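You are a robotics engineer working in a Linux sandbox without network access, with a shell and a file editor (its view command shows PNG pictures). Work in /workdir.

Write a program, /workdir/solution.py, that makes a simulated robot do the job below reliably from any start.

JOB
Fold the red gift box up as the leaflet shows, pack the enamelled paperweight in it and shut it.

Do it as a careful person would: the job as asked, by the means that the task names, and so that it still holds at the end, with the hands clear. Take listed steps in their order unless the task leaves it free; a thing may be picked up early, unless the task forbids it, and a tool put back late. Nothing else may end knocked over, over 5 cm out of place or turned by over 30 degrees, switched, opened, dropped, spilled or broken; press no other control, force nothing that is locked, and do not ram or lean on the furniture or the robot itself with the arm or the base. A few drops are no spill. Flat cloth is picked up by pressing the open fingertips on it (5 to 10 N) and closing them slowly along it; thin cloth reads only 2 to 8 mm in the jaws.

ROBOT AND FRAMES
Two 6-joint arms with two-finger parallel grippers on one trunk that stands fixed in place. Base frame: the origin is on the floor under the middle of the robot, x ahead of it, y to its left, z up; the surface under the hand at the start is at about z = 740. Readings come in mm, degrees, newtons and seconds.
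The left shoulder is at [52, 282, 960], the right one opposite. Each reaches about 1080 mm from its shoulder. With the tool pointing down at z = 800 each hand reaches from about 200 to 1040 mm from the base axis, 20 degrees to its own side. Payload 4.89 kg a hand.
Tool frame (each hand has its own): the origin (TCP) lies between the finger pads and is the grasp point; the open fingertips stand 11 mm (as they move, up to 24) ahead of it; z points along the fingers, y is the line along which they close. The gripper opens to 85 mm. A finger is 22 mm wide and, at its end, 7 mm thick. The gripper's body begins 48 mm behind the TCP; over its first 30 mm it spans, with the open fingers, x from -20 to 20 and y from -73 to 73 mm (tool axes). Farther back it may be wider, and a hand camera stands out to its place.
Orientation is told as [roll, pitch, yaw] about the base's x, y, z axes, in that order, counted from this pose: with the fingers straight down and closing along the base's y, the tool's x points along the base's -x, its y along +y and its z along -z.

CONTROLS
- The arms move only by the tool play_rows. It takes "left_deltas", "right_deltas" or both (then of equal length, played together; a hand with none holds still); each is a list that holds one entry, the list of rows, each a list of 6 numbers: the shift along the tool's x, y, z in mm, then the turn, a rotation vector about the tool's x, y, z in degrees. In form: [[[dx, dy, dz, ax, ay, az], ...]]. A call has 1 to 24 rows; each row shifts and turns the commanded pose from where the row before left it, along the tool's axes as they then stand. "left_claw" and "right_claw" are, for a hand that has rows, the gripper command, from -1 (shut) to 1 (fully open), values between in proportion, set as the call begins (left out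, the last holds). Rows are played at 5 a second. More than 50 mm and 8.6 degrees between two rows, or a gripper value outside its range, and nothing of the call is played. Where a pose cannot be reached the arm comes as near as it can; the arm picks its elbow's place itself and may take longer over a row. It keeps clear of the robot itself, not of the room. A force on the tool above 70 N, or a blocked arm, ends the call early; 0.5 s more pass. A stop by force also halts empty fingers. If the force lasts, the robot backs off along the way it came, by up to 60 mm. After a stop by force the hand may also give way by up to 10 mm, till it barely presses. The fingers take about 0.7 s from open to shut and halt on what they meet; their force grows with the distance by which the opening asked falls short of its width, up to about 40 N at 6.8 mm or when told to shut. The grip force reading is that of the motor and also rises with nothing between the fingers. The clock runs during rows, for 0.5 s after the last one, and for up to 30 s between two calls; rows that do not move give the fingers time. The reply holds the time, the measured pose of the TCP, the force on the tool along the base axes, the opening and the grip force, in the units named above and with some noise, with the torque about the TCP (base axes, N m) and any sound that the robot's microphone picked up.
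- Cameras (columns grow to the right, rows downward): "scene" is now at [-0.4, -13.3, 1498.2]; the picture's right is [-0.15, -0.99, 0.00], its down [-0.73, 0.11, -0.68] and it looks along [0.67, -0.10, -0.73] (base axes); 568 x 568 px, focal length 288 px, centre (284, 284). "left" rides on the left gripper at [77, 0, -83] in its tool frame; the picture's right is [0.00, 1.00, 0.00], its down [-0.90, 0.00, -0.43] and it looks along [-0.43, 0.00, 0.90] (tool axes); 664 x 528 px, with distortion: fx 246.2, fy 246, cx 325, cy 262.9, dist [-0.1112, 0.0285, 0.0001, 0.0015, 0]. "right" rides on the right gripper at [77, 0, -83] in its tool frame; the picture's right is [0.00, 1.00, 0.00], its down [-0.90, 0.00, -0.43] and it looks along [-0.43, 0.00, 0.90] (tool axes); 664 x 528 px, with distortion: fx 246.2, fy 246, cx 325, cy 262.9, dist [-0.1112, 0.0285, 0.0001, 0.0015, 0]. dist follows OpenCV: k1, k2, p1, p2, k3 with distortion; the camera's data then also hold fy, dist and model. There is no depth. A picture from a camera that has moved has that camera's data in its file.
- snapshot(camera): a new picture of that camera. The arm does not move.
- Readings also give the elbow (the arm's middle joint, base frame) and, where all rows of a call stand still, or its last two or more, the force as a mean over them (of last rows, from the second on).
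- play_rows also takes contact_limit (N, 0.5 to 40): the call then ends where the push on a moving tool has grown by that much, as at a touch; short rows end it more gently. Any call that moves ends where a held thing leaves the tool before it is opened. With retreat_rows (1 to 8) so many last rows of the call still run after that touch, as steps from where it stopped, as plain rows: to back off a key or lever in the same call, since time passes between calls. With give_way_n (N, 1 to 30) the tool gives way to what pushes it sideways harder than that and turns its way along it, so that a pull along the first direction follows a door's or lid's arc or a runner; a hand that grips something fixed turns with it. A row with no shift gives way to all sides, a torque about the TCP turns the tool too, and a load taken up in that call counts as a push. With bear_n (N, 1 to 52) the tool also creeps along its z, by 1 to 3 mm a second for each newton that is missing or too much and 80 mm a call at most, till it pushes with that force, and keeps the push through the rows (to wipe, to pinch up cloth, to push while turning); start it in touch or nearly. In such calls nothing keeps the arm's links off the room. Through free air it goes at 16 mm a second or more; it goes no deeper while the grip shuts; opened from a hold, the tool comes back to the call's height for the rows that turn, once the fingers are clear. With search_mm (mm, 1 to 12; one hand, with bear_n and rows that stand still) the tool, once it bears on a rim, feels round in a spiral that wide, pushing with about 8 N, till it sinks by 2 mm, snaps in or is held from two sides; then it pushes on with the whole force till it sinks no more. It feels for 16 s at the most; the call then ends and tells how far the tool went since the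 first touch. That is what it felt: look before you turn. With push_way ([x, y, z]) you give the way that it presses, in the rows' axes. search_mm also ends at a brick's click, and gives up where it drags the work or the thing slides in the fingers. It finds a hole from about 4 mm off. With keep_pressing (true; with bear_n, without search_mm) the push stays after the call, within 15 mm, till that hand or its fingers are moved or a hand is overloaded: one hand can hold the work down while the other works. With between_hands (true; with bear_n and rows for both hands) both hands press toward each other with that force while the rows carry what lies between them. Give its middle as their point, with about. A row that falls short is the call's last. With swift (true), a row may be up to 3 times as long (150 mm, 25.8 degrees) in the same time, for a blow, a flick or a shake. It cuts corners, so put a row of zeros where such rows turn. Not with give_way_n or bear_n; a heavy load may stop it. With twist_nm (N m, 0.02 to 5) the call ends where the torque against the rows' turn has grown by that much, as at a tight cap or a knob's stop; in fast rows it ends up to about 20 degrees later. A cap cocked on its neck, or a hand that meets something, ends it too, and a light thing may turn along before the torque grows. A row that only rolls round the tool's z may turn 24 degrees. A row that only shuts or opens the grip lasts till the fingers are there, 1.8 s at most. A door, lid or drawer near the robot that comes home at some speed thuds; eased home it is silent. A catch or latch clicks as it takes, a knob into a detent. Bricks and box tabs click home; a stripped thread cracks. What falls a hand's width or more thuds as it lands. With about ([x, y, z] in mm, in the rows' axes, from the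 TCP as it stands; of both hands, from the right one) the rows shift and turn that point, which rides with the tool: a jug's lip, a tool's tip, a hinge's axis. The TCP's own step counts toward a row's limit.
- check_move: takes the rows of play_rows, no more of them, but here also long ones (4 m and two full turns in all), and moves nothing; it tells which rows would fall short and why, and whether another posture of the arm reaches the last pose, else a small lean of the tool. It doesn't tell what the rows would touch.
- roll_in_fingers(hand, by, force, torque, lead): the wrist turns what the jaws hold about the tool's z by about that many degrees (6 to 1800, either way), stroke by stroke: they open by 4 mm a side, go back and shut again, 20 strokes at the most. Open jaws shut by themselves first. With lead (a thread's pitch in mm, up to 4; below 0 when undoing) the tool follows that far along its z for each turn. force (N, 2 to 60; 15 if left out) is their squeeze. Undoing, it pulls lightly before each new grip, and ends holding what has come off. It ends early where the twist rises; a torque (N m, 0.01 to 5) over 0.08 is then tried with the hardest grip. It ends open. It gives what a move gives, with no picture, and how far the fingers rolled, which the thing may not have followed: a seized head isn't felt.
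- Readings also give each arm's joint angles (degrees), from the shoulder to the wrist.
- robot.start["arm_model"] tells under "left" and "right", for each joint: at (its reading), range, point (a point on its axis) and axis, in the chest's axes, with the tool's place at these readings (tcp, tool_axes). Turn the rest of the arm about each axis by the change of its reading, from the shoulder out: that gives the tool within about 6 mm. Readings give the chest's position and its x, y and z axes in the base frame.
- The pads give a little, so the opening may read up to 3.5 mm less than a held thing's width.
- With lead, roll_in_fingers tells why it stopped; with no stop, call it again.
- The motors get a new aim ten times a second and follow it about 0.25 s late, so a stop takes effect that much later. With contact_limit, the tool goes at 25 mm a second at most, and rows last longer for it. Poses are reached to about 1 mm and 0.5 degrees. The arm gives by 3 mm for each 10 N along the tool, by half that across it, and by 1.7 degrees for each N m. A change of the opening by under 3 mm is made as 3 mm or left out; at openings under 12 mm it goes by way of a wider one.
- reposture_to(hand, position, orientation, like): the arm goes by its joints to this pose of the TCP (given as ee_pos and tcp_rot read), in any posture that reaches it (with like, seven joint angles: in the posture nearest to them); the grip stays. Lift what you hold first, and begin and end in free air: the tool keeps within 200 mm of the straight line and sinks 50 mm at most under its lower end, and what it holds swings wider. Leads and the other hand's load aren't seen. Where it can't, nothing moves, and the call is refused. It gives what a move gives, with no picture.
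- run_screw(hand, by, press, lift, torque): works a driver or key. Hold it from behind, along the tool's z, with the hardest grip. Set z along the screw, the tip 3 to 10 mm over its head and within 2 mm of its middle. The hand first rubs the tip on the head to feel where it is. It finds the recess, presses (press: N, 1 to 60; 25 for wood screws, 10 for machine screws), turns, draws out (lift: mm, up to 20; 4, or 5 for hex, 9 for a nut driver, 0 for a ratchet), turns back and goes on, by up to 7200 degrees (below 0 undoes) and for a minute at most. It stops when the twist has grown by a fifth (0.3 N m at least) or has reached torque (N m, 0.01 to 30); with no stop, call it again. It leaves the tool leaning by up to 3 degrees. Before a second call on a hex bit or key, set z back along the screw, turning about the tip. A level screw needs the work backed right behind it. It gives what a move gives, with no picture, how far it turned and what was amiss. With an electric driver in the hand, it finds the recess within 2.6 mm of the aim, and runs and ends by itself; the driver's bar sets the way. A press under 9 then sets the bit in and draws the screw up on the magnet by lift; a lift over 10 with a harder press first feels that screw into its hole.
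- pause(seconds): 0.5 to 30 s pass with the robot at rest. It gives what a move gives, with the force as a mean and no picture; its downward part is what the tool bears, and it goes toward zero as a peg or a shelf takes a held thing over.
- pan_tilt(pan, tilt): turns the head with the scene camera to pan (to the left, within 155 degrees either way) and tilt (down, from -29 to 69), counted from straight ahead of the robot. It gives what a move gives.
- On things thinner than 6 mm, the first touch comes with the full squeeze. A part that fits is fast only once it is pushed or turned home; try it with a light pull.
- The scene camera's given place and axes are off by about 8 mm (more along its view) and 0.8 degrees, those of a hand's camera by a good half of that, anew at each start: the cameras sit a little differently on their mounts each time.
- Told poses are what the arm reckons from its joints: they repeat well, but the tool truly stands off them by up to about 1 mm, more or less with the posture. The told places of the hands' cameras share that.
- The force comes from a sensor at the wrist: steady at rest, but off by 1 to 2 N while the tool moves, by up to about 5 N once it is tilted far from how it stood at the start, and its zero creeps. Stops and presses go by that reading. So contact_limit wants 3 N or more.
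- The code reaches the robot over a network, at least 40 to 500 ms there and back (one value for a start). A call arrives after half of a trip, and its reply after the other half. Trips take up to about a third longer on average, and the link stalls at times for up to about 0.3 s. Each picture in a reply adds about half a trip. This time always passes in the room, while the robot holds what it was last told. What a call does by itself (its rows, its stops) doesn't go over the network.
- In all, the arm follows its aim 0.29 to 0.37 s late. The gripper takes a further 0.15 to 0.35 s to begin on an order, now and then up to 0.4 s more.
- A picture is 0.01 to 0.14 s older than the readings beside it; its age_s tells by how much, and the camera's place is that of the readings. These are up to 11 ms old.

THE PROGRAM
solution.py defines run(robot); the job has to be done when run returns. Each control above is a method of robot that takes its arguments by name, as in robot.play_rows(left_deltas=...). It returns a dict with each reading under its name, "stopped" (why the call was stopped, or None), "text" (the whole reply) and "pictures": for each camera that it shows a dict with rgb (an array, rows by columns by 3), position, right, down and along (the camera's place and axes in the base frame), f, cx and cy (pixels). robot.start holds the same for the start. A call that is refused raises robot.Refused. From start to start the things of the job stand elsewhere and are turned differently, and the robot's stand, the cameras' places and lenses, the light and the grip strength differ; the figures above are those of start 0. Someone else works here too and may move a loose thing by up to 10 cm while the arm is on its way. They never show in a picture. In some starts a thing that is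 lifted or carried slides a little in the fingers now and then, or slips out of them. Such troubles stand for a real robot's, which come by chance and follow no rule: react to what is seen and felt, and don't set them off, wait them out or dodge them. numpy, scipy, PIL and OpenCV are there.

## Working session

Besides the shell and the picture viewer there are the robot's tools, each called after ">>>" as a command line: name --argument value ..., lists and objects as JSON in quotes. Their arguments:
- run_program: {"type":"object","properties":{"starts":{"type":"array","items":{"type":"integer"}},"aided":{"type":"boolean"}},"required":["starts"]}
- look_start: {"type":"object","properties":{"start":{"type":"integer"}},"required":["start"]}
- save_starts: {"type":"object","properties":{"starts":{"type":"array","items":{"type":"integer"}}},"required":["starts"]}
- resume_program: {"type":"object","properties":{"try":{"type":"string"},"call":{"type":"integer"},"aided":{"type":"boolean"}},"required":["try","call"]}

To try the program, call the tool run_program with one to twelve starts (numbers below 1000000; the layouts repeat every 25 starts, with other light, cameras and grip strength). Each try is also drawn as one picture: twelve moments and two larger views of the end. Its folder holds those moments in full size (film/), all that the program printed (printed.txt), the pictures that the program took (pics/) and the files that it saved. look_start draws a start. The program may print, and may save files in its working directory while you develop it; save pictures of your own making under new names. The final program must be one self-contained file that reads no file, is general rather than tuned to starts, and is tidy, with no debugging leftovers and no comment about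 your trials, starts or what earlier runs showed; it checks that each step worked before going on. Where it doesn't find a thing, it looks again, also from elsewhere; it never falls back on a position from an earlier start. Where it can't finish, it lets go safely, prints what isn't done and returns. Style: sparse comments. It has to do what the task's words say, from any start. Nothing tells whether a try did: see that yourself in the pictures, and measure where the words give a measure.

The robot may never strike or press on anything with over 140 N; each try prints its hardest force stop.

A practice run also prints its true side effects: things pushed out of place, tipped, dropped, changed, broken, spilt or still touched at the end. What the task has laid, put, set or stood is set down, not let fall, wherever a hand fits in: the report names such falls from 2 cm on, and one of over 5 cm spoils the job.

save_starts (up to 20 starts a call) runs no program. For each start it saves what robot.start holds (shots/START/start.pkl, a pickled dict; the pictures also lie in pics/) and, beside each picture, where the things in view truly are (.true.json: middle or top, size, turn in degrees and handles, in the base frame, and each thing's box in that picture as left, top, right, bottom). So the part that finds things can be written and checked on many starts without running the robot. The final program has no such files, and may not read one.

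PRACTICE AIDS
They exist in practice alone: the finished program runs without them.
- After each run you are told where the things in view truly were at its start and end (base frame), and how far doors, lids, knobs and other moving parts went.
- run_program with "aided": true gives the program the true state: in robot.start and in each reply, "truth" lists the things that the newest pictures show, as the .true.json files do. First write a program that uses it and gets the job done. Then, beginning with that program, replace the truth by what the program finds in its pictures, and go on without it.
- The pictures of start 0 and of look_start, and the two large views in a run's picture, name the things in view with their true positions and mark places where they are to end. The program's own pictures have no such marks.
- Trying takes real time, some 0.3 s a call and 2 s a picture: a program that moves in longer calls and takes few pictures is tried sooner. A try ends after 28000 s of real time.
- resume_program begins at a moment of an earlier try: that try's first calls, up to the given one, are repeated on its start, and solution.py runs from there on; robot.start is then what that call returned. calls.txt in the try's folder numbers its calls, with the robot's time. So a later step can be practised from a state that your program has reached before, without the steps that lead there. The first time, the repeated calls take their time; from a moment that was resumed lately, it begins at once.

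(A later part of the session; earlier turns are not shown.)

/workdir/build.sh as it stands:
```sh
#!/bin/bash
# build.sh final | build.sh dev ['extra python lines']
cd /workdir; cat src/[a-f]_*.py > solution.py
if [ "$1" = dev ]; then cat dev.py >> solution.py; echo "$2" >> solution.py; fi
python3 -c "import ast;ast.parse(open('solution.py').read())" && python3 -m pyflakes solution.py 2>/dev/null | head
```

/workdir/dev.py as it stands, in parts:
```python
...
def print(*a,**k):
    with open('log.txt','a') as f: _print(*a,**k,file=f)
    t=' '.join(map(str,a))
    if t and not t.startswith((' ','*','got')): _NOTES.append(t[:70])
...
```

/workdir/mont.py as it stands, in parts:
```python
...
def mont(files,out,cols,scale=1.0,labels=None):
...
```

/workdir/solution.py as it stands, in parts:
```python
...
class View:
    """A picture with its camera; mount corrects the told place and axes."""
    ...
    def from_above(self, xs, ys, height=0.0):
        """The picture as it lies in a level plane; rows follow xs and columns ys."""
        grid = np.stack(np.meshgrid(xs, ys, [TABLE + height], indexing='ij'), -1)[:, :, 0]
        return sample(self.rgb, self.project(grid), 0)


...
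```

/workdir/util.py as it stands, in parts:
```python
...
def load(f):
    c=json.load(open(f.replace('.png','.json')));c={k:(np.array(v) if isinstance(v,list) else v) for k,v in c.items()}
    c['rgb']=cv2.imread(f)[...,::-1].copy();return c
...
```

```bash
cd /workdir && cat src/f_job.py
```

```text
# ---------------------------------------------------------------- the job

Crease = namedtuple('Crease', 'length radius push over dwell least aim')
CREASES = {'side': Crease(43.3, 34, 15, 154, 10, 78, 87),
           'wing': Crease(35.5, 28, 15, 160, 3, 85, 92),
           # The flap is left underbent: its spring against the front wall keeps the lid shut.
           'flap': Crease(35.5, 28, 22, 103, 5, 46, 57)}
SQUEEZE = 15
ROLL = ('front wall', 'wall top', 'inner wall')
COVER = ('back wall', 'lid', 'flap', 'wing+', 'wing-')


class Job:
    def __init__(self, robot):
        self.robot, self.arms = robot, Arms(robot)
        self.mounts = {name: np.zeros(6) for name in MOUNT_ERROR}
        self.box = self.table = self.pin = None
        self.done = []
        self.floor = {hand: 0.0 for hand in SIGN}
        self.height = HOVER

    def agenda(self):
        sides = ['side-', 'side+'] if not self.box or abs(wrap(self.box.yaw)) < 90 else ['side+', 'side-']
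        return [task for task in ['find'] + sides + AFTER_SIDES if task not in self.done]

    def do(self, task):
        kind = task.rstrip('+-')
        if kind == 'find':
            self.find()
        else:
            self.make_room()
            {'side': self.crease, 'front ear': self.fold_ear, 'back ear': self.fold_ear, 'front wall': self.roll_front,
             'back wall': self.raise_back, 'wing': self.fold_wing, 'flap': self.fold_flap,
             'pack': self.pack, 'shut': self.shut}[kind](task)
        self.done.append(task)

    # ---- looking

    def view(self, camera):
        return View(camera, self.robot.snapshot(camera=camera)['pictures'][camera], self.mounts[camera])

    def outlooks(self):
        """Views of the table, each from somewhere else."""
        self.park()
        yield self.view('scene')
        pan, tilt = self.robot.start['head pan, tilt']
        for aside in (25, -25):
            self.robot.pan_tilt(pan=pan + aside, tilt=tilt)
            view = self.view('scene')
            self.robot.pan_tilt(pan=pan, tilt=tilt)
            yield view
        for hand, k in SIGN.items():
            self.arms.settle(hand, np.array([600, 100 * k, TABLE + 320, 180, -10, 0]), opening=85)
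            view = self.view(hand)
            self.park()
            yield view

    def locate(self, view, shift=128, twist=40):
        """The box in a view, sought ever farther from where it was; None if too little of it shows."""
        for attempt in (lambda: best_fit(view, [fit_box([view], self.box, spans=(5, 3, 2)), fit_box([view], self.box)]),
                        lambda: search_box(view, self.box, shift, twist)):
            box = attempt()
            hits, share = agreement(view, box)
            if hits >= 28 and share > 0.75:
                return box
        return None

    def look(self, hand, tolerance=20):
        """Correct the box's place with a hand's camera; while it is pinned, a poor view may pass."""
        view = self.view(hand)
        seen = self.locate(view)
        if seen:
            expected, self.box = self.box, seen
            if seen.gap(expected) > tolerance:
                raise Trouble('the box has moved')
        elif self.pin is None:
            raise Trouble('the box is not seen where it should be')
        return view

    def survey(self):
        for view in self.outlooks():
            seen = self.locate(view) or self.locate(view, 200, 180)
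            if seen:
                self.box = seen
                self.table = Table(view if view.name == 'scene' else self.view('scene'), seen)
                return
        raise Trouble('the box is not to be seen')

    def find(self):
        """Find the blank, and use its known outline to calibrate all three cameras."""
        for mount in self.mounts.values():
            mount[:] = 0
        self.box = next(filter(None, (find_blank(view) for view in self.outlooks())), None)
        if not self.box:
            raise Trouble('the blank is not to be seen')
        scene, views = self.view('scene'), []
        rough = fit_box([scene], self.box)
        for hand, k in SIGN.items():
            for offset in [(-20, 90 * k, 130, *leaning(90 * k, 20)), (-10, 0, 140, 180, 0, 0),
                           (-50, -70 * k, 160, -90 * k, 0, 0), (-90, 20 * k, 180, 180, -15, 0)]:
                pose = np.r_[self.box.world(MIDDLE), 0, 0, 0] + offset
                while not 170 < posture(hand, pose)[1] < 780:
                    pose[:2] += 0.05 * ([500, 150 * k] - pose[:2])
                self.arms.settle(hand, pose, opening=85)
                views.append(self.view(hand))
                self.box = search_box(views[-1], self.box, 64, 5)
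            self.park()
        scene.mount[:3] = scene.axes @ (self.box.world(MIDDLE) - rough.world(MIDDLE))
        self.box = fit_box(views + [scene], self.box, calibrate=True, spans=(16, 10, 6, 3, 2))
        if min(agreement(view, self.box)[1] for view in views + [scene]) < 0.85:
            raise Trouble('the views of the blank disagree')
        self.table = Table(scene, self.box)

    # ---- getting about

    def let_go(self):
        self.pin = None
        for hand in sorted(SIGN, key=lambda hand: -self.arms.measured(hand)[2]):
            if 1.5 < self.arms.width(hand) < 8:
                self.arms.grip(hand, 30)
            self.arms.rise(hand, self.height)

    def park(self):
        self.let_go()
        for hand, k in SIGN.items():
            spot = np.array([430, 400 * k, TABLE + 290, 180 - 60 * k, 0, 0])
            if np.linalg.norm(self.arms.aim[hand][:3] - spot[:3]) > 20:
                clear = at_height(self.arms.aim[hand], self.arms.aim[hand][2] - TABLE + 25)
                self.arms.settle(hand, clear, at_height(spot, max(clear[2] - TABLE, 290)), spot)

    def step_aside(self, hand, gap=290):
        x, y, _ = self.box.world(MIDDLE)
        k = SIGN[hand]
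        if k * (self.arms.aim[hand][1] - y) < gap - 20:
            self.arms.settle(hand, np.array([max(x - 50, 420), y + gap * k, TABLE + self.height + 20, 180 - 60 * k, 0, 0]))

    def hover(self, hand, spot, opening=0):
        self.arms.rise(hand, self.height)
        self.arms.settle(hand, at_height(self.box.pose(*spot), self.height), opening=opening)
        return self.look(hand)

    def hold(self, hand, spot, force):
        """Pin the card with shut fingertips; the push stays while the other hand works."""
        self.hover(hand, spot)
        pose = self.box.pose(*spot)
        self.arms.descend(hand, pose + [0, 0, 16, 0, 0, 0])
        before = self.arms.force(hand)
        self.arms.move(hand, pose + [0, 0, 9, 0, 0, 0], step=4)
        self.arms.bear(hand, force, keep_pressing=True)
        strain = (self.arms.force(hand) - before)[:2]
        self.arms.bear(hand, force, self.arms.aim[hand] + np.r_[0.25 * strain, 0, 0, 0, 0], keep_pressing=True)
        if (self.arms.force(hand) - before)[2] < force / 2 or abs(self.arms.measured(hand)[2] - pose[2] - 6) > 7:
            raise Trouble('the holding hand found no firm card')

    def pinch(self, hand, pose, what):
        if self.arms.settle(hand, pose, step=10, contact_limit=6):
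            raise Trouble(f'the fingers landed on the {what}')
        self.arms.grip(hand, 0)
        if not 1.5 < self.arms.width(hand) < 8:
            self.arms.grip(hand, 30)
            raise Trouble(f'the fingers missed the {what}')

    def take_station(self, task, force=40):
        """Set one hand to hold the box and the other over its work."""
        station = max(stations(task, self.box.yaw),
                      key=lambda way: leeway(self.table, way, self.box.origin[None, :2], self.box.yaw)[0])
        if station.hold is None:
            self.let_go()
            self.step_aside(OTHER[station.worker], 450)
        elif self.pin is None or not np.allclose(self.pin, station.hold, atol=3):
            self.let_go()
            self.step_aside(station.worker)
            self.hold(OTHER[station.worker], station.hold, force)
            self.pin = station.hold
        self.hover(station.worker, station.spots[0])
        return station

    # ---- moving the box to where both hands reach it

    def make_room(self):
        tasks = self.agenda()

        def spare(place):
            return best_leeway(self.table, tasks[0], place.origin[None, :2], place.yaw)[0]

        for _ in range(5):
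            if spare(self.box) >= 5:
                return
            ends = [end for end in ENDS if self.box.angles.get('side' + end, 0) > 70]
            if ends:
                goal = choose_place(self.table, self.box, tasks, range(-20, 21, 5))
            else:
                goal = choose_place(self.table, self.box, tasks[:1], [self.box.yaw])
            if spare(goal) < spare(self.box) + 5:
                break
            self.let_go()
            if ends:
                self.carry(goal, ends)
            else:
                self.slide(goal)
        if spare(self.box) < -15:
            raise Trouble('there is no room to work')

    def slide(self, goal):
        """Draw the flat blank toward a place with a fingertip; it follows only part of the way."""
        shift = self.box.local(goal.origin)
        way = shift / np.linalg.norm(shift)
        start = MIDDLE + 25 * way
        finish = start + min(np.linalg.norm(shift) / 0.6, 90) * way
        hand, tool = max(((hand, leaning(180 - 50 * k - self.box.yaw, lean)) for hand, k in SIGN.items() for lean in (0, 25)),
                         key=lambda option: min(reach(option[0], self.box.pose(*p, *option[1])) for p in (start, finish)))
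        self.step_aside(OTHER[hand])
        self.hold(hand, (*start, *tool), 12)
        self.arms.bear(hand, 12, self.arms.aim[hand] + np.r_[self.box.axes @ (finish - start), 0, 0, 0], step=8)
        self.arms.rise(hand, self.height)
        self.box = self.box.moved(self.box.child(*0.6 * (finish - start)[:2], 0))
        self.look(hand, tolerance=np.inf)

    def carry(self, goal, ends):
        hand, grip, way = plan_carry(self.table, self.box, goal, ends)
        self.step_aside(OTHER[hand])
        self.hover(hand, grip, opening=30)
        self.arms.descend(hand, self.box.pose(*grip))
        self.arms.grip(hand, 0)
        if not 1.5 < self.arms.width(hand) < 8:
            self.arms.grip(hand, 30)
            raise Trouble('the fingers missed the side wall')
        try:
            blocked = self.arms.move(hand, *(place.pose(*grip) + [0, 0, 1.5, 0, 0, 0] for place in [self.box] + way),
                                     step=15, carrying=True, contact_limit=12)
        finally:
            x, y, _, azimuth, _, _ = self.arms.measured(hand)
            self.box = self.box.moved(Place(x, y, azimuth - grip[3], TABLE).child(-grip[0], 0, 0))
            self.arms.grip(hand, 30)
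        if blocked:
            raise Trouble('the box met something')
        self.arms.rise(hand, self.height)
        self.look(hand, tolerance=60)

    # ---- folding

    def lift_edge(self, hand, at, length, push, top):
        """Press a fingertip against a flat panel's cut edge and lift the panel by friction.

        at(u, z) is the pose with the finger's face u out from the hinge and its end z above the table."""
        arms = self.arms
        outward = at(1, 0)[:3] - at(0, 0)[:3]

        def height():
            return arms.measured(hand)[2] - TABLE

        arms.descend(hand, at(length + 6, 10))
        free = arms.force(hand)
        arms.move(hand, at(length + 6, -2), step=4, rest=2)
        if (arms.force(hand) - free)[2] > 2.5:
            self.floor[hand] = height()
        skim = self.floor[hand] + 1.0
        u, z, pressure = length + 2, skim + 0.3, 0.0
        arms.move(hand, at(length + 6, z), at(u, z), step=3, rest=1)
        while pressure < push - 1.5:
            if u < length - 14:
                raise Trouble('the fingertip found no edge')
            z += np.clip(skim - height(), -0.7, 0.7)
            u -= np.clip(0.3 * (push - pressure), 0.5, 2)
            arms.move(hand, at(u, z), rest=1)
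            pressure = (arms.force(hand) - free) @ outward
        hinge = u + 0.3 * pressure - length
        arms.move(hand, *(at(hinge + (length - 0.3 * push) * c + 1.2 * s, z + (length - 0.4 * push) * s + 1.2 * (1 - c))
                          for c, s in map(cs, np.arange(3.5, top + 0.1, 3.5))), step=4)
        lifted = np.linalg.norm(arms.force(hand) - free) > 4
        c, s = cs(top)
        arms.move(hand, at(length * c + 8, length * s + 8), at(length + 7, length * s + 8))
        return lifted

    def see_angle(self, hand, *names):
        """Look down on panels that were just bent and note their angles."""
        self.arms.rise(hand, self.height)
        self.box.loose.update(names)
        view = self.look(hand)
        for name in names:
            self.box.angles[name] = read_angle(view, self.box, name)
        self.box.loose.difference_update(names)

    def crease(self, name):
        """Bend a side, a wing or the flap far over, so that it springs back to where it belongs."""
        crease = CREASES[name.rstrip('+-')]
        station = self.take_station(name)
        hand, length, (x, y, outward) = station.worker, crease.length, PANELS[name][1]
        hinge = self.box.child(x, y, outward)

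        def at(u, z):
            return hinge.pose(u + 11, 0, z, station.spots[0][3] - outward)

        def against(angle):
            c, s = cs(angle)
            if angle <= 90:
                return at((length - 1) * c + s, max(1.4 + (length - 1) * (s - 1) + crease.radius, 2))
            return at(crease.radius * c + 1.35 * s, 1.4 + crease.radius * s - 1.35 * c)

        angle, over = self.box.angles.get(name, 0), crease.over
        self.box.loose.add(name)
        if angle < 12:
            if not self.lift_edge(hand, at, length, crease.push, 50):
                raise Trouble('the edge slipped off the fingertip')
            self.box.angles[name] = 20
        elif angle > 35:
            over = min(over + 0.7 * (crease.aim - angle), 166)
        self.arms.move(hand, at(length + 7, 40), at(length + 7, 4))
        self.arms.move(hand, *map(against, np.arange(over, 13, -7.5)[::-1]), rest=2)
        self.arms.pause(crease.dwell)
        self.arms.move(hand, *map(against, np.arange(over, min(over / 2, 75) - 10, -15)))
        self.box.angles[name] = crease.aim
        if name.startswith('side'):
            self.box.angles.update({ear + name[-1]: -19 for ear in ('front ear', 'back ear')})
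        self.see_angle(hand, name)
        if self.box.angles[name] < crease.least:
            raise Trouble(f'it stands at only {self.box.angles[name]:.0f} degrees')

    def fold_ear(self, name):
        hand = self.take_station(name).worker
        s, k, side = ENDS[name[-1]], SIGN[hand], 'side' + name[-1]

        def at(x, y, z=7):
            return self.box.pose(s * x, k * y, z, 180)

        self.arms.descend(hand, at(142, 66))
        self.box.loose.add(name)
        # Halfway the finger slides upward, which lifts the ear's corner over the slots in the base.
< truncated lines 331-342 >
...d == LEFT and self.box.angles[side] < 86:
            outside = self.box.pose(s * 120, 0, 25, 180)
            self.arms.move(hand, at_height(outside, self.height))
            self.arms.descend(hand, outside)
            self.arms.move(hand, self.box.pose(s * 102.5, 0, 25, 180), step=10, rest=8)
            self.arms.move(hand, outside, step=10)
            self.see_angle(hand, side)

    def roll_front(self, task):
        """Raise the front wall, roll it over the ears and press its tabs home."""
        arms, hand = self.arms, self.take_station(task).worker

        def face(y, z):
            return self.box.pose(0, y - 11, z, -90)

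        def inner_tip(y, z):
            c, s = cs(25)
            return self.box.pose(0, y - 21 * c, z - 21 * s - 1, 180, 0, -25)

        def outer_tip(y, opening, lean=0):
            c, s = cs(lean)
            return self.box.pose(0, y + opening / 2 * c, 9 + opening / 2 * s - short_tips(opening), 180, 0, -lean)

        self.box.loose.update(ROLL)
        if 'front wall' not in self.box.angles:
            if not self.lift_edge(hand, lambda u, z: face(-92.5 - u, z), 55, 13, 46):
                raise Trouble('the edge slipped off the fingertip')
            arms.move(hand, face(-154.5, 4), rest=1)
            arms.move(hand, *(face(*p) for p in [(-144, 3), (-141, 12), (-130, 29), (-116, 46), (-98.5, 60), (-82.5, 67),
                                                 (-62, 71), (-45, 72), (-33, 69), (-25, 60), (-22, 49)]), step=6, rest=4)
            arms.move(hand, face(-34, 75), face(-69, 76), face(-114, 70), step=20)
            self.box.angles.update(zip(ROLL, (42, 41, 2)))
        arms.clicks = 0
        arms.settle(hand, inner_tip(-125, 66), opening=42)
        arms.move(hand, *(inner_tip(*p) for p in [(-95, 66), (-75, 70), (-52, 72), (-36, 66), (-22, 51), (-17, 40), (-17, 28)]),
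                  step=6, rest=2)
        for opening, lean in [(38, 10), (32, 0), (25, 0)]:
            arms.move(hand, outer_tip(-58, opening, lean), step=5, opening=opening, rest=2)
        for _ in range(8):
            width = arms.width(hand)
            if width < 10.5:
                break
            arms.move(hand, outer_tip(-58.5, max(width - 6, 8)), step=3, opening=max(width - 12, 0), rest=4)
        arms.move(hand, outer_tip(-68, 30), opening=30, rest=3)
        arms.rise(hand, 70)
        for x in (0, 50, -50):
            arms.settle(hand, self.box.pose(x, -52, 62, 180), opening=0)
            arms.move(hand, self.box.pose(x, -52, 48, 180), self.box.pose(x, -52, 39, 180), step=3, rest=3)
            arms.rise(hand, 62)
            if arms.clicks >= 2:
                break
        else:
            raise Trouble('the tabs did not click home')
        self.box.angles.update(zip(ROLL, (90, 88, 92)))
        self.box.angles.update({kind + end: 90 for kind in ('side', 'front ear') for end in ENDS})
        self.box.loose.difference_update(ROLL)
        arms.rise(hand, self.height)
        self.look(hand)

    def see_cover(self, hand, spot=(-30, 235, 0, 180), opening=0):
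        """Find how back wall and lid have come to rest."""
        self.box.loose.update(COVER)
        view = self.hover(hand, spot, opening)
        self.box.loose.difference_update(COVER)
        self.box = match_cover(view, self.box)

    def raise_back(self, task):
        """Tip the tray up onto its back wall and set it down again; the cover comes halfway up with it."""
        arms, station = self.arms, self.take_station(task)
        hand, end = station.worker, np.sign(station.spots[1][0])

        def at(angle, out=0):
            return self.box.pose(*tipped(end, angle, out))

        arms.settle(hand, at(0, 110), at(0, 60), opening=30)
        self.pinch(hand, at(0), 'side wall')
        self.box.loose.update(COVER)
        self.height = 180
        arms.move(hand, *map(at, np.linspace(0, 97, 20)), rest=1, carrying=True)
        arms.pause(5)
        arms.move(hand, *map(at, np.linspace(97, 0, 20)), rest=1, carrying=True)
        arms.grip(hand, 30)
        arms.move(hand, at(0, 70))
        self.box.angles.update(RAISED)
        self.see_cover(hand)
        if self.box.angles['back wall'] < 35:
            raise Trouble('the cover sank back')

    def fold_wing(self, name):
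        """Twist a wing inward between the fingers, then squeeze it against the lid."""
        arms, hand, s = self.arms, self.take_station(name).worker, ENDS[name[-1]]

        def on_wing(angle, y=170):
            return self.box.pose(*astride(name, {**self.box.angles, name: angle}, 111 * s, y, tilt=s * min(angle / 3, 25)))

        def on_lid(x, off, y=172):
            return self.box.pose(*astride('lid', self.box.angles, s * x, y, off))

        self.box.loose.add(name)
        arms.settle(hand, on_wing(0, 215), opening=50)
        self.pinch(hand, on_wing(0), 'wing')
        arms.move(hand, *map(on_wing, range(0, 129, 8)), rest=5)
        arms.move(hand, *map(on_wing, range(120, 63, -8)))
        arms.grip(hand, 24)
        arms.move(hand, on_wing(64, 225))
        arms.settle(hand, on_lid(130, -2, 225), on_lid(130, -2), opening=40)
        arms.move(hand, on_lid(86, -2), step=8, rest=1)
        arms.grip(hand, 20)
        arms.move(hand, on_lid(80, 8.5), on_lid(62, 8.5), step=5, rest=1)
        arms.move(hand, on_lid(62, 6), step=2, opening=SQUEEZE, rest=3)
        arms.pause(3)
        arms.move(hand, on_lid(66, 20), step=5, opening=70, rest=2)
        arms.move(hand, on_lid(66, 20, 260))
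        self.box.angles[name] = 90
        self.look(hand)
        self.box.loose.discard(name)

    def fold_flap(self, name):
        """Pinch the flap and turn it about its crease. It is left underbent: its spring keeps the lid shut."""
        arms, hand = self.arms, self.take_station(name).worker
        rest = np.array([self.box.angles['back wall'], self.box.angles['lid']])

        def on_flap(bend, y=219.5):
            wall, lid = rest + (np.array([32, 0]) - rest) * max(bend - 50, 0) / 53
            return self.box.pose(*astride(name, {'back wall': wall, 'lid': lid, name: bend}, 0, y))

        arms.settle(hand, on_flap(0, 260), opening=50)
        self.pinch(hand, on_flap(0), name)
        arms.move(hand, *map(on_flap, np.linspace(0, 103, 16)), rest=1)
        arms.pause(5)
        arms.move(hand, *map(on_flap, np.linspace(103, 55, 8)), rest=1)
        arms.grip(hand, 30)
        arms.move(hand, on_flap(55, 270))
        self.box.angles[name] = 57
        self.see_cover(hand)

    # ---- packing

    def on_floor(self, weight):
        """The same place on what lies under it: the table or the bottom of the box."""
        inside = (np.abs(self.box.local(weight.origin)[:2]) < [91, 56]).all()
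        return Place(*weight.origin[:2], weight.yaw, TABLE + CARD * inside)

    def pack(self, task):
        """Lay the paperweight before the box, look at both again, then lift it in."""
        anywhere = Place(650, 0, 0, TABLE)
        weight = next(filter(None, (find_weight(view, self.table, anywhere, 520) for view in self.outlooks())), None)
        if not weight:
            raise Trouble('the paperweight is not to be seen')
        before = max((self.box.child(x, -140, 0) for x in (0, 30, 60)),
                     key=lambda place: min(self.table.support(place.origin), self.table.clearance(place.origin) - 30, 50))
        if self.on_floor(weight).origin[2] == TABLE:
            weight = self.shift_weight(weight, before)
        self.hover(RIGHT, (0, -40, 0, 180), opening=75)
        self.shift_weight(weight, self.on_floor(self.box.child(0, 1, 0)))
        view = self.hover(RIGHT, (0, -20, 0, 180), opening=85)
        seen = find_weight(view, self.table, self.on_floor(self.box), 60)
        if not seen or (np.abs(self.box.local(seen.world([[65, 0, 0], [-65, 0, 0]])))[:, :2] > [78, 17]).any():
            raise Trouble('the paperweight does not lie in the middle of the box')

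    def pick(self, hand, weight, grip):
        """Home in on the paperweight and grip it across its middle; returns where it lay."""
        arms = self.arms
        for height, shift in ((HOVER, 130), (60, 130), (45, 24)):
            arms.settle(hand, at_height(weight.pose(*grip), max(height, 41 + grip[2])), opening=75)
            seen = find_weight(self.view(hand), self.table, self.on_floor(weight), shift)
            if not seen:
                raise Trouble('the paperweight is not seen where it should be')
            seen = self.on_floor(Place(*seen.origin[:2], weight.yaw + wrap(2 * (seen.yaw - weight.yaw)) / 2, TABLE))
            if seen.gap(weight) > 40:
                raise Trouble('the paperweight has moved')
            weight = seen
        arms.move(hand, at_height(weight.pose(*grip), 45), opening=64, rest=1)
        arms.descend(hand, weight.pose(*grip), careful_from=45)
        arms.grip(hand, 0)
        if not 37 < arms.width(hand) < 46:
            arms.grip(hand, 75)
            raise Trouble('the fingers missed the paperweight')
        return weight

    def shift_weight(self, weight, goal):
        """Carry the paperweight just above the table, and higher only across the front wall."""
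        arms = self.arms
        hand, grip, flip = choose_grip(weight, goal)
        self.step_aside(OTHER[hand])
        weight = self.pick(hand, weight, grip)
        start, end = weight.pose(*grip), goal.child(0, 0, flip).pose(*grip)
        (x, y, _), (x2, y2, _) = self.box.local([weight.origin, goal.origin])
        if goal.origin[2] > weight.origin[2]:
            way = [(x, y, 12), (x, y, 12), (x2, -92, 12)] + [(x2, -92, 53)] * 3 + [(x2, y2, 53)] * 2
        else:
            way = [(x, y, 12), (x, min(y, y2), 12), (x2, y2, 12)]
        way = [np.r_[self.box.world(np.add(spot, [0, 0, grip[2]])), (start if k < 2 else end)[3:]] for k, spot in enumerate(way)]
        arms.move(hand, *way, step=20, carrying=True)
        if not self.set_down(hand, end):
            arms.move(hand, *way[::-1], step=20, carrying=True)
            self.set_down(hand, start)
            raise Trouble('something is in the way of the paperweight')
        return goal

    def set_down(self, hand, pose):
        """Lower the paperweight and let go, unless it lands too early."""
        arms = self.arms
        if arms.width(hand) < 30:
            raise Trouble('the paperweight slipped out')
        arms.move(hand, pose - [0, 0, 3, 0, 0, 0], step=5, contact_limit=4, carrying=True)
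        if arms.measured(hand)[2] > pose[2] + 17:
            return False
        arms.grip(hand, 60)
        arms.rise(hand, 110)
        return True

    # ---- shutting

    def cover_finger(self, y, z):
        """Left hand, open and leaning: its upper finger at (y, z), its lower one behind the back wall."""
        (c, s), short = cs(35), short_tips(60)
        return self.box.pose(0, y + 33.5 * c - short * s, z - 33.5 * s - short * c, 180, 0, 35)

    def ajar(self, angle):
        c, s = cs(angle)
        return self.cover_finger(6.5, 41 + 50 * s / c + (1.35 + 3.5 * abs(cs(angle - 35)[1])) / c)

    def swing_cover(self):
        def on_lid(wall, lid, out, clear=0):
            (c, s), (c2, s2) = cs(wall), cs(wall + lid)
            off = clear + 1.35 + 3.5 * abs(cs(145 - wall - lid)[1])
            return self.cover_finger(56.5 + 43.1 * c + out * c2 + off * s2, 1.35 + 43.1 * s + out * s2 - off * c2)

        wall, lid = self.box.angles['back wall'], self.box.angles['lid']
        self.arms.settle(LEFT, on_lid(wall, lid, 120, 50), on_lid(wall, lid, 88, 20), opening=60)
        path = [(wall, lid, 88), (60, 13, 88), (75, 15, 88), (88, 17, 88), (90, 30, 80), (90, 43, 62)]
        self.arms.move(LEFT, *(on_lid(max(w, wall), max(a, lid), out) for w, a, out in path), self.ajar(42), step=10, rest=1)

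    def tuck_flap(self):
        """Push the flap in behind the front wall while the lid comes down; tells whether it stayed there."""
        arms = self.arms

        def face(y, z):
            return self.box.pose(0, y - 10.9, z - 1.5, -90, 0, -8)

        arms.settle(RIGHT, face(-85, 66), step=15)
        arms.move(LEFT, self.ajar(30), step=6, rest=1)
        arms.move(RIGHT, *(face(*p) for p in [(-70, 66), (-66, 63), (-62, 58), (-56, 54), (-50, 52), (-43.5, 51.5)]), step=4, rest=1)
        arms.move(LEFT, *map(self.ajar, (25, 20, 16, 12)), step=2, rest=2)
        arms.move(RIGHT, face(-56, 54), face(-62, 90), step=10)
        arms.move(RIGHT, self.box.pose(0, -62, 105, 180))
        view = self.view(RIGHT)
        overhang = sample(view.redness, view.project(self.box.world(np.linspace([-70, -65, 45], [-15, -65, 45], 20))))
        return np.median(overhang) < RED

    def shut(self, task):
        """The left hand swings the cover over, the right tucks the flap in and presses the lid down."""
        arms = self.arms
        self.take_station(task, force=25)
        self.swing_cover()
        self.pin = None
        arms.settle(RIGHT, self.box.pose(0, -70, 62, *leaning(-90, 30)), step=15)
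        for _ in range(3):
            if self.box.angles['back wall'] + self.box.angles['lid'] > 160 or self.tuck_flap():
                break
            arms.move(RIGHT, self.box.pose(0, -110, 105, -90, 0, -8))
            arms.move(LEFT, self.ajar(42), step=6)
        else:
            self.leave_cover(42)
            raise Trouble('the flap will not go in')
        arms.move(LEFT, self.ajar(8), step=2)
        arms.settle(RIGHT, self.box.pose(0, -62, 105, -90, 0, -8), self.box.pose(0, -38, 70, -90, 0, -8))
        arms.move(RIGHT, self.box.pose(0, -36, 48, -90, 0, -8), step=3, rest=3)
        arms.move(RIGHT, self.box.pose(0, -38, 60, -90, 0, -8), self.box.pose(0, -80, 130, -90, 0, -8), step=15)
        self.box.angles['flap'] = 90
        self.leave_cover(8)
        if self.box.angles['back wall'] + self.box.angles['lid'] < 174:
            self.box.angles['flap'] = 50
            raise Trouble('the lid stands open')

    def leave_cover(self, angle):
        """Take the left hand off the lid and see where that comes to rest."""
        for y, z, step in ((8, 8, 5), (120, 110, 20)):
            self.arms.move(LEFT, self.ajar(angle) + np.r_[self.box.axes @ [0, y, z], 0, 0, 0], step=step)
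        self.arms.rise(LEFT, self.height)
        self.step_aside(LEFT)
        self.arms.pause(3)
        self.see_cover(RIGHT, (-70, -40, 0, 180), 85)


def run(robot):
    job = Job(robot)
    failures = []
    while job.agenda():
        task = job.agenda()[0]
        try:
            if failures[-1:] == [task] and task != 'find':
                job.survey()
            job.do(task)
        except (Trouble, robot.Refused) as trouble:
            print(f'{task}: {trouble}')
            failures.append(task)
            if failures.count(task) > 4:
                print('Not done:', ', '.join(job.agenda()))
                break
    try:
        job.park()
    except (Trouble, robot.Refused) as trouble:
        print(f'The hands could not be parked: {trouble}')
```

```bash
cd /workdir && sed -n 322,350p src/f_job.py; ls runs | tail -20; ls start0/pics; ls shots | head -40
```

```text
        hand = self.take_station(name).worker
        s, k, side = ENDS[name[-1]], SIGN[hand], 'side' + name[-1]

        def at(x, y, z=7):
            return self.box.pose(s * x, k * y, z, 180)

        self.arms.descend(hand, at(142, 66))
        self.box.loose.add(name)
        # Halfway the finger slides upward, which lifts the ear's corner over the slots in the base.
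        sweep = [(132, 75), (122, 82), (112, 95), (100, 105), (85, 104), (70, 97), (58, 87), (52, 77),
                 (55, 68, 14), (58, 60, 21), (58, 53, 21), (57, 44, 14), (60, 35), (67.5, 28.7)]
        if self.arms.move(hand, *(at(*p) for p in sweep), rest=2, contact_limit=12):
            self.arms.move(hand, self.arms.aim[hand] + np.r_[self.box.axes @ [0, 10 * k, 5], 0, 0, 0], step=4)
            raise Trouble('it caught on something')
        self.arms.pause(4)
        self.arms.move(hand, at(54, 33), at(42, 41), at(38, 41), step=15)
        self.box.angles[name] = 90
        self.see_angle(hand, side, name)
        if self.box.angles[name] < 72:
            raise Trouble(f'it stands at only {self.box.angles[name]:.0f} degrees')
        if hand == LEFT and self.box.angles[side] < 86:
            outside = self.box.pose(s * 120, 0, 25, 180)
            self.arms.move(hand, at_height(outside, self.height))
            self.arms.descend(hand, outside)
            self.arms.move(hand, self.box.pose(s * 102.5, 0, 25, 180), step=10, rest=8)
            self.arms.move(hand, outside, step=10)
            self.see_angle(hand, side)

    def roll_front(self, task):
038_start4
039_start4
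040_start4
041_start12
041_start16
041_start7
041_start9
042_start12
043_start0
043_start12
043_start17
043_start21
043_start8
043_start9
044_start8
045_start8
046_start8
047_start8
048_start8
049_start17
000_left.json
000_left.png
000_right.json
000_right.png
000_scene.json
000_scene.png
0
1
10
11
12
13
14
15
16
17
18
19
2
20
21
22
23
24
3
4
5
6
7
8
9
```

View /workdir/start0/pics/000_scene.png

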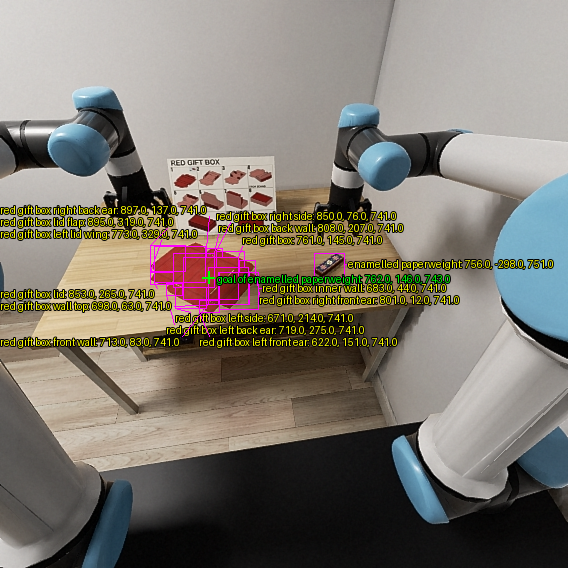

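```bash
cd /workdir && cat runs/049_start17/printed.txt | tail -20; cat runs/049_start17/calls.txt | tail; ls shots/17 shots/17/pics; cat mont.py; cat show.py
```

```text
Traceback (most recent call last):
  File "solution.py", line 599, in run
    arms.settle(RIGHT,np.array([430,-600,TABLE+290,240,0,0.]))
    ~~~~~~~~~~~^^^^^^^^^^^^^^^^^^^^^^^^^^^^^^^^^^^^^^^^^^^^^^^
  File "solution.py", line 576, in settle
    touched = self.move(hand, *poses, rest=1, **options)
  File "solution.py", line 571, in move
    raise Trouble(stopped)
<run_path>.Trouble: stopped in row 10 (right hand): the arm was blocked (forearm on something outside); the commanded pose is now the measured one
1 3.3 s play_rows
shots/17:
pics
start.pkl

shots/17/pics:
000_left.json
000_left.png
000_left.true.json
000_right.json
000_right.png
000_right.true.json
000_scene.json
000_scene.png
000_scene.true.json
import sys,cv2,numpy as np
def mont(files,out,cols,scale=1.0,labels=None):
    ims=[cv2.imread(f) if isinstance(f,str) else f for f in files]
    ims=[cv2.resize(i,None,fx=scale,fy=scale,interpolation=cv2.INTER_AREA if scale<1 else cv2.INTER_CUBIC) for i in ims]
    h=max(i.shape[0] for i in ims);w=max(i.shape[1] for i in ims)
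    rows=(len(ims)+cols-1)//cols
    M=np.zeros((rows*h,cols*w,3),np.uint8)
    for k,i in enumerate(ims):
        r,c=divmod(k,cols);M[r*h:r*h+i.shape[0],c*w:c*w+i.shape[1]]=i
        if labels: cv2.putText(M,str(labels[k]),(c*w+4,r*h+16),0,0.55,(0,255,255),2)
    cv2.imwrite(out,M)
import sys,glob
from mont import *
d=sorted(glob.glob('/workdir/runs/*'))[-1] if sys.argv[1]=='-' else glob.glob(f'/workdir/runs/{sys.argv[1]}*')[0]
f=sorted(glob.glob(d+'/pics/*.png'))
sel=sys.argv[2] if len(sys.argv)>2 else '3:'
f=eval(f'f[{sel}]') if ':' in sel else [f[int(i)] for i in sel.split(',')]
cols=int(sys.argv[3]) if len(sys.argv)>3 else 3
sc=float(sys.argv[4]) if len(sys.argv)>4 else 0.8
mont(f,'/workdir/tmp/a.png',min(cols,len(f)),sc,[x.split('/')[-1][:-4] for x in f])
```

```bash
cd /workdir && python3 - <<'E'
from PIL import Image, ImageDraw
import glob
ims=[]
for s in range(25):
    f=glob.glob(f'shots/{s}/pics/*scene.png')[0]
    im=Image.open(f).convert('RGB').resize((380,380)); ImageDraw.Draw(im).text((5,5),str(s),fill=(255,255,0)); ims.append(im)
W=Image.new('RGB',(380*5,380*5))
for i,im in enumerate(ims): W.paste(im,(380*(i%5),380*(i//5)))
W.save('tmp/all.png')
E
```

```text
(no output)
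```

View /workdir/tmp/all.png

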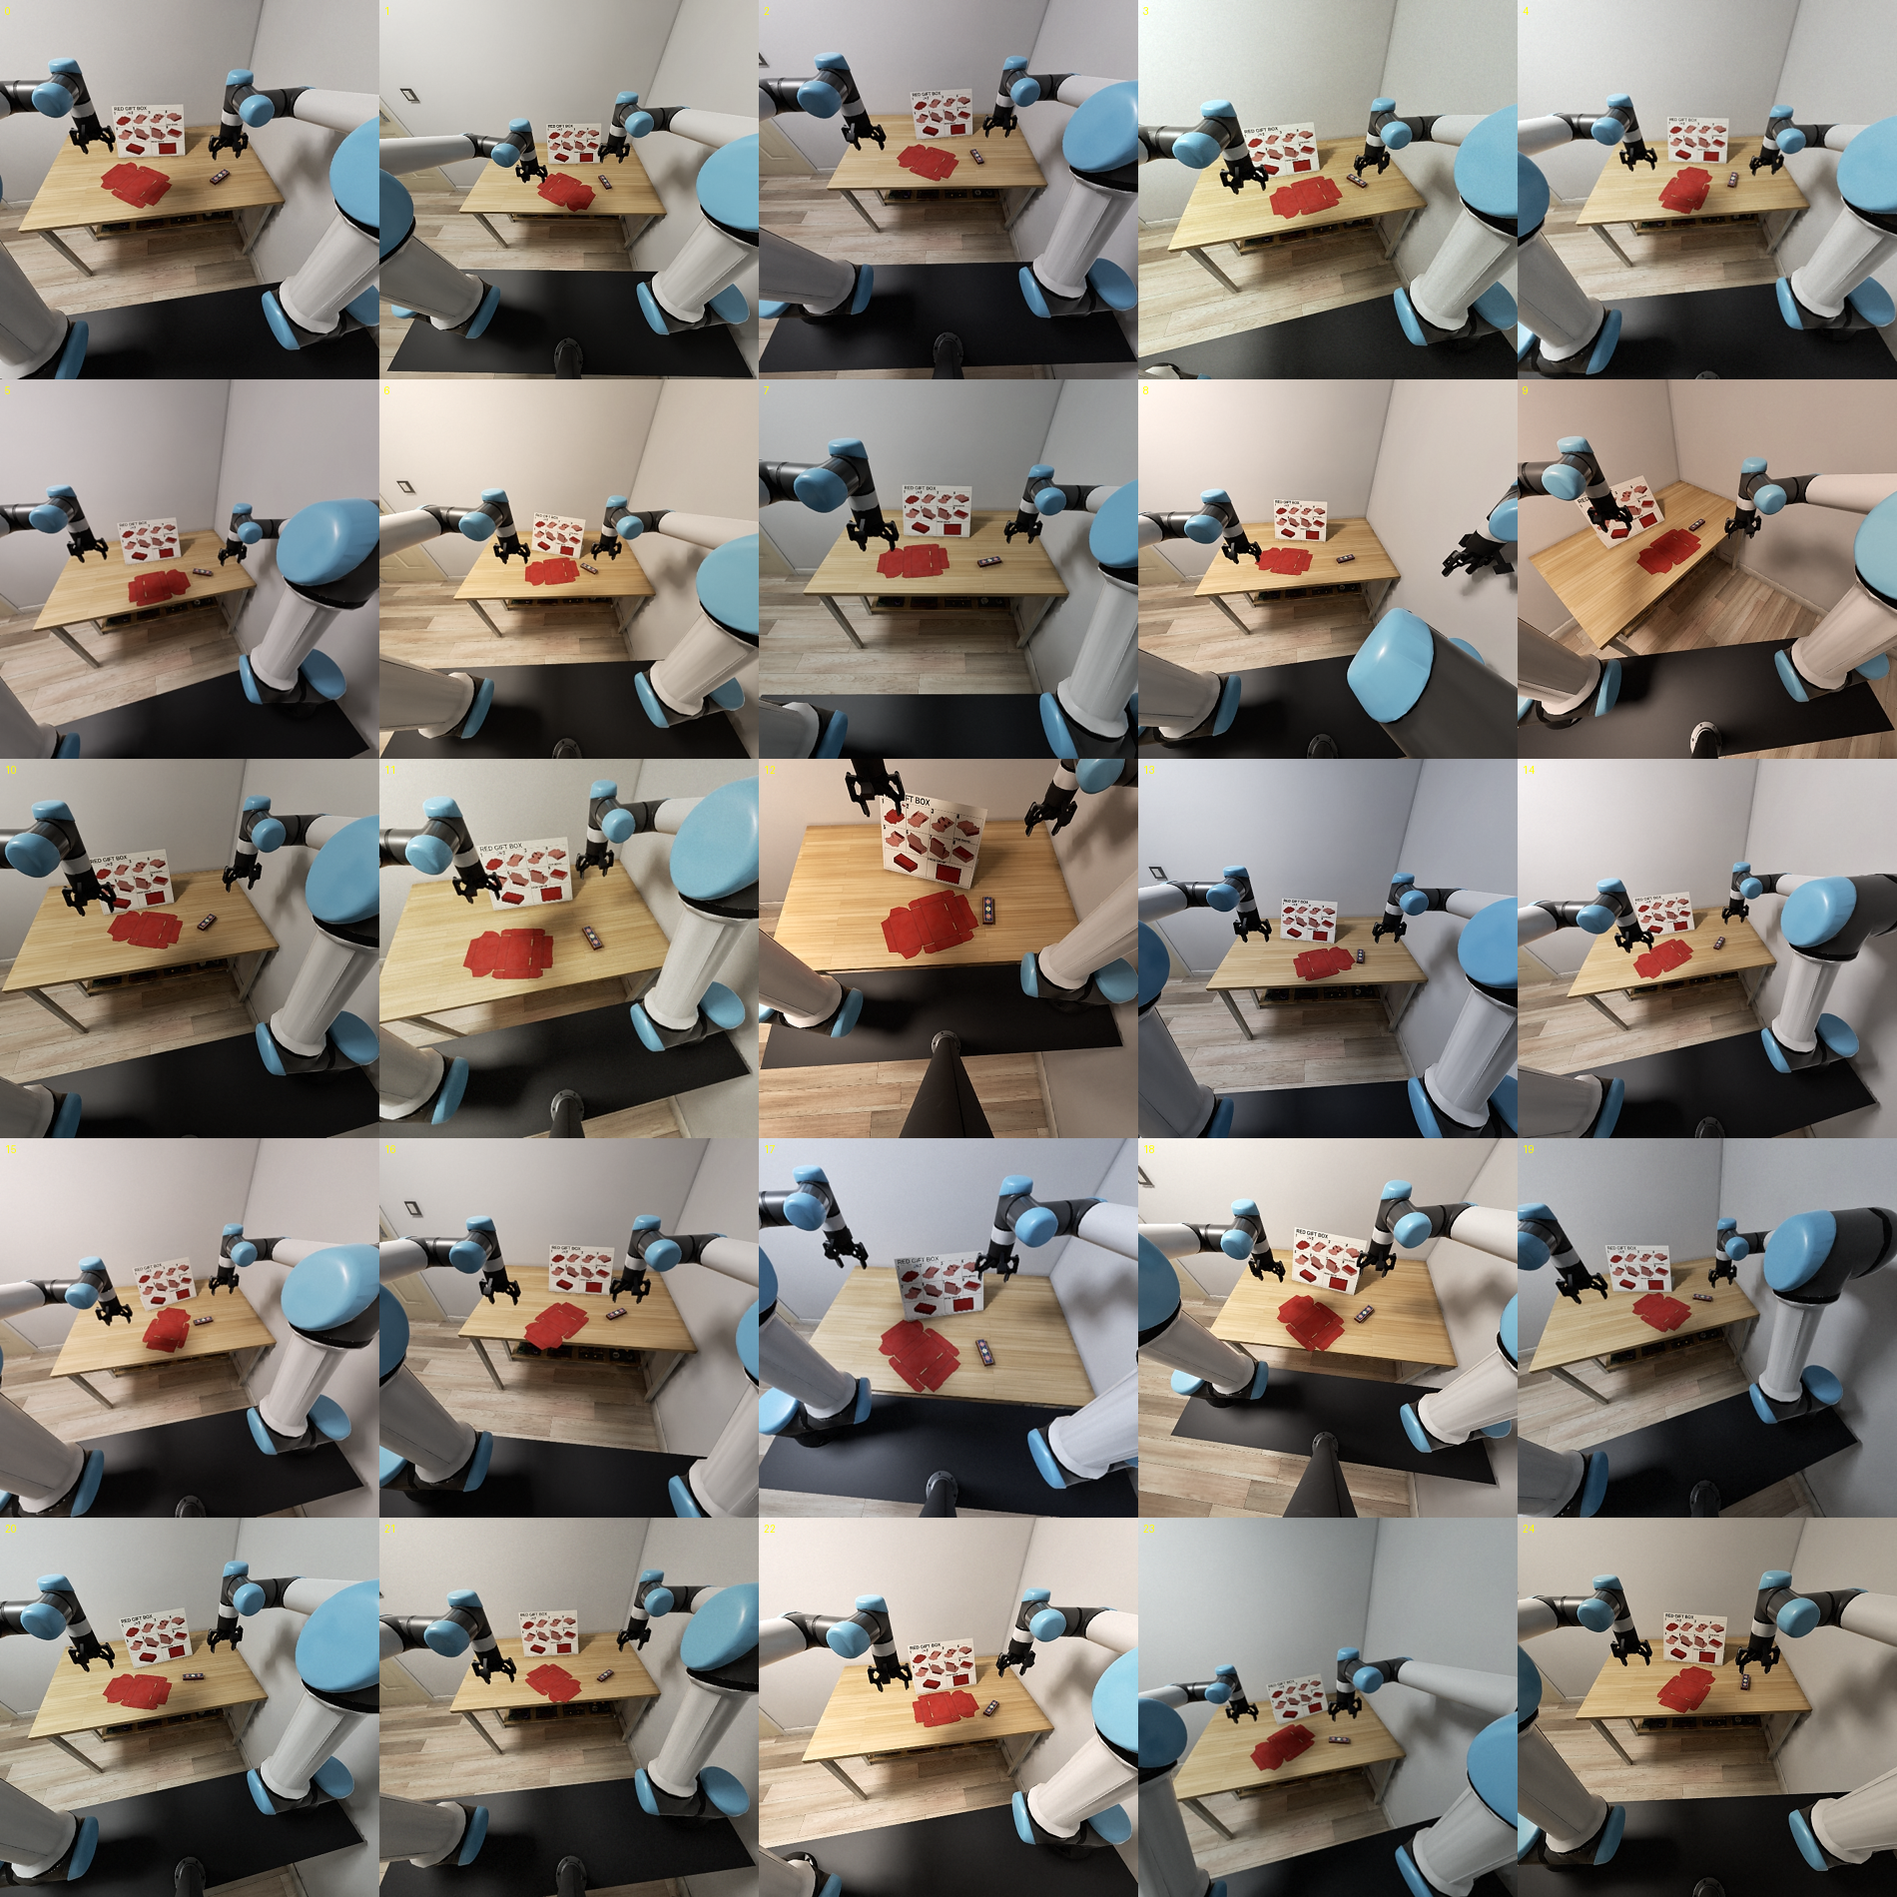

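```bash
cd /workdir && ./build.sh final && cat > tmp/t10.py <<'E'
import pickle,sys,json,glob
sys.path.insert(0,'/workdir')
from solution import *
from mont import mont
ims=[]
for s in range(25):
    st=pickle.load(open(f'shots/{s}/start.pkl','rb'))
    v=View('scene',st['pictures']['scene'],np.zeros(6))
    xs,ys=np.arange(1500,-100,-4.),np.arange(700,-1100,-4.)
    top=np.uint8(v.from_above(xs,ys))[...,::-1].copy()
    for y in (-400,-600,-800): cv2.line(top,(int((700-y)/4),0),(int((700-y)/4),400),(0,255,0),1)
    for x in (400,800): cv2.line(top,(0,int((1500-x)/4)),(450,int((1500-x)/4)),(0,255,0),1)
    ims.append(top)
    print(s,st['right_ee_pos'],st['right_elbow'],st['right_joint angles'])
mont(ims,'tmp/a.png',5,0.85,list(range(25)))
E
python3 tmp/t10.py
```

```text
0 [584.8, -243.7, 1031.9] [118.9, -407.9, 1381.0] [4.6, 8.1, 0.0, 97.7, 105.8, 90.0, 4.6]
1 [614.5, -208.7, 1040.0] [154.9, -400.0, 1374.0] [7.8, 13.2, 0.0, 90.4, 103.6, 90.0, 7.8]
2 [685.3, -248.3, 1016.3] [214.1, -404.1, 1356.0] [3.4, 21.3, 0.0, 83.1, 104.5, 90.0, 3.4]
3 [579.7, -327.9, 990.7] [109.1, -417.0, 1382.1] [-4.7, 6.5, 0.0, 105.9, 112.3, 90.0, -4.7]
4 [586.6, -327.1, 976.7] [120.9, -418.1, 1381.1] [-4.5, 8.2, 0.0, 106.2, 114.4, 90.0, -4.6]
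5 [589.0, -406.0, 977.3] [116.0, -426.0, 1380.9] [-13.2, 7.5, 0.0, 106.9, 114.3, 89.9, -13.3]
6 [580.4, -209.3, 1016.9] [130.0, -403.0, 1379.0] [8.2, 9.7, 0.0, 98.0, 107.8, 90.0, 8.2]
7 [698.2, -314.5, 974.0] [225.0, -420.0, 1352.0] [-2.6, 22.8, 0.0, 87.4, 110.3, 90.0, -2.6]
8 [297.7, -515.5, 1113.0] [-94.1, -200.1, 1289.2] [-53.5, -39.3, 0.0, 119.6, 80.6, 89.9, -53.4]
9 [555.0, -218.8, 987.9] [114.2, -405.9, 1381.0] [7.6, 7.5, 0.0, 105.2, 112.7, 90.0, 7.6]
10 [645.1, -352.7, 1042.1] [151.8, -422.9, 1374.9] [-6.5, 12.5, 0.0, 90.9, 103.5, 90.2, -6.5]
11 [640.6, -257.6, 989.3] [179.8, -407.1, 1368.0] [2.8, 16.4, 0.0, 94.0, 110.4, 90.0, 2.8]
12 [586.2, -369.2, 987.2] [111.0, -420.9, 1381.9] [-9.2, 6.8, 0.0, 106.1, 112.9, 89.9, -9.1]
13 [645.6, -320.6, 1034.8] [159.0, -419.0, 1372.7] [-3.4, 13.4, 0.0, 90.8, 104.3, 90.0, -3.4]
14 [668.8, -297.4, 1022.1] [188.2, -416.0, 1365.0] [-1.2, 17.5, 0.0, 87.5, 105.0, 89.9, -1.1]
15 [650.9, -295.9, 1036.5] [168.1, -414.9, 1371.0] [-1.0, 14.6, 0.0, 89.0, 103.7, 90.0, -1.0]
16 [629.9, -165.1, 1043.2] [181.9, -387.8, 1366.1] [11.7, 17.3, 0.0, 84.7, 101.9, 90.0, 11.7]
17 [543.9, -135.2, 1054.1] [117.8, -395.0, 1380.1] [16.7, 8.5, 0.0, 94.0, 102.4, 90.0, 16.7]
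18 [547.3, -121.2, 1030.1] [132.0, -389.2, 1377.9] [18.0, 10.6, 0.0, 95.0, 105.6, 90.0, 18.0]
19 [660.5, -334.7, 978.5] [186.9, -423.1, 1366.1] [-4.7, 17.4, 0.0, 94.4, 111.8, 90.0, -4.7]
20 [621.6, -298.2, 1045.5] [137.9, -415.1, 1377.9] [-1.2, 10.5, 0.0, 92.8, 103.2, 90.0, -1.2]
21 [690.4, -373.6, 1038.7] [194.1, -432.0, 1363.0] [-8.0, 18.4, 0.0, 83.7, 102.2, 90.1, -8.1]
22 [572.4, -378.3, 1075.7] [71.0, -415.1, 1385.1] [-10.4, 1.3, 0.0, 98.6, 100.0, 90.1, -10.5]
23 [523.6, -198.6, 1071.8] [69.0, -410.8, 1385.0] [10.4, 1.4, 0.0, 99.0, 100.4, 90.0, 10.4]
24 [525.2, -195.1, 1071.5] [71.8, -411.0, 1384.9] [10.7, 1.8, 0.0, 98.6, 100.5, 90.0, 10.7]
```

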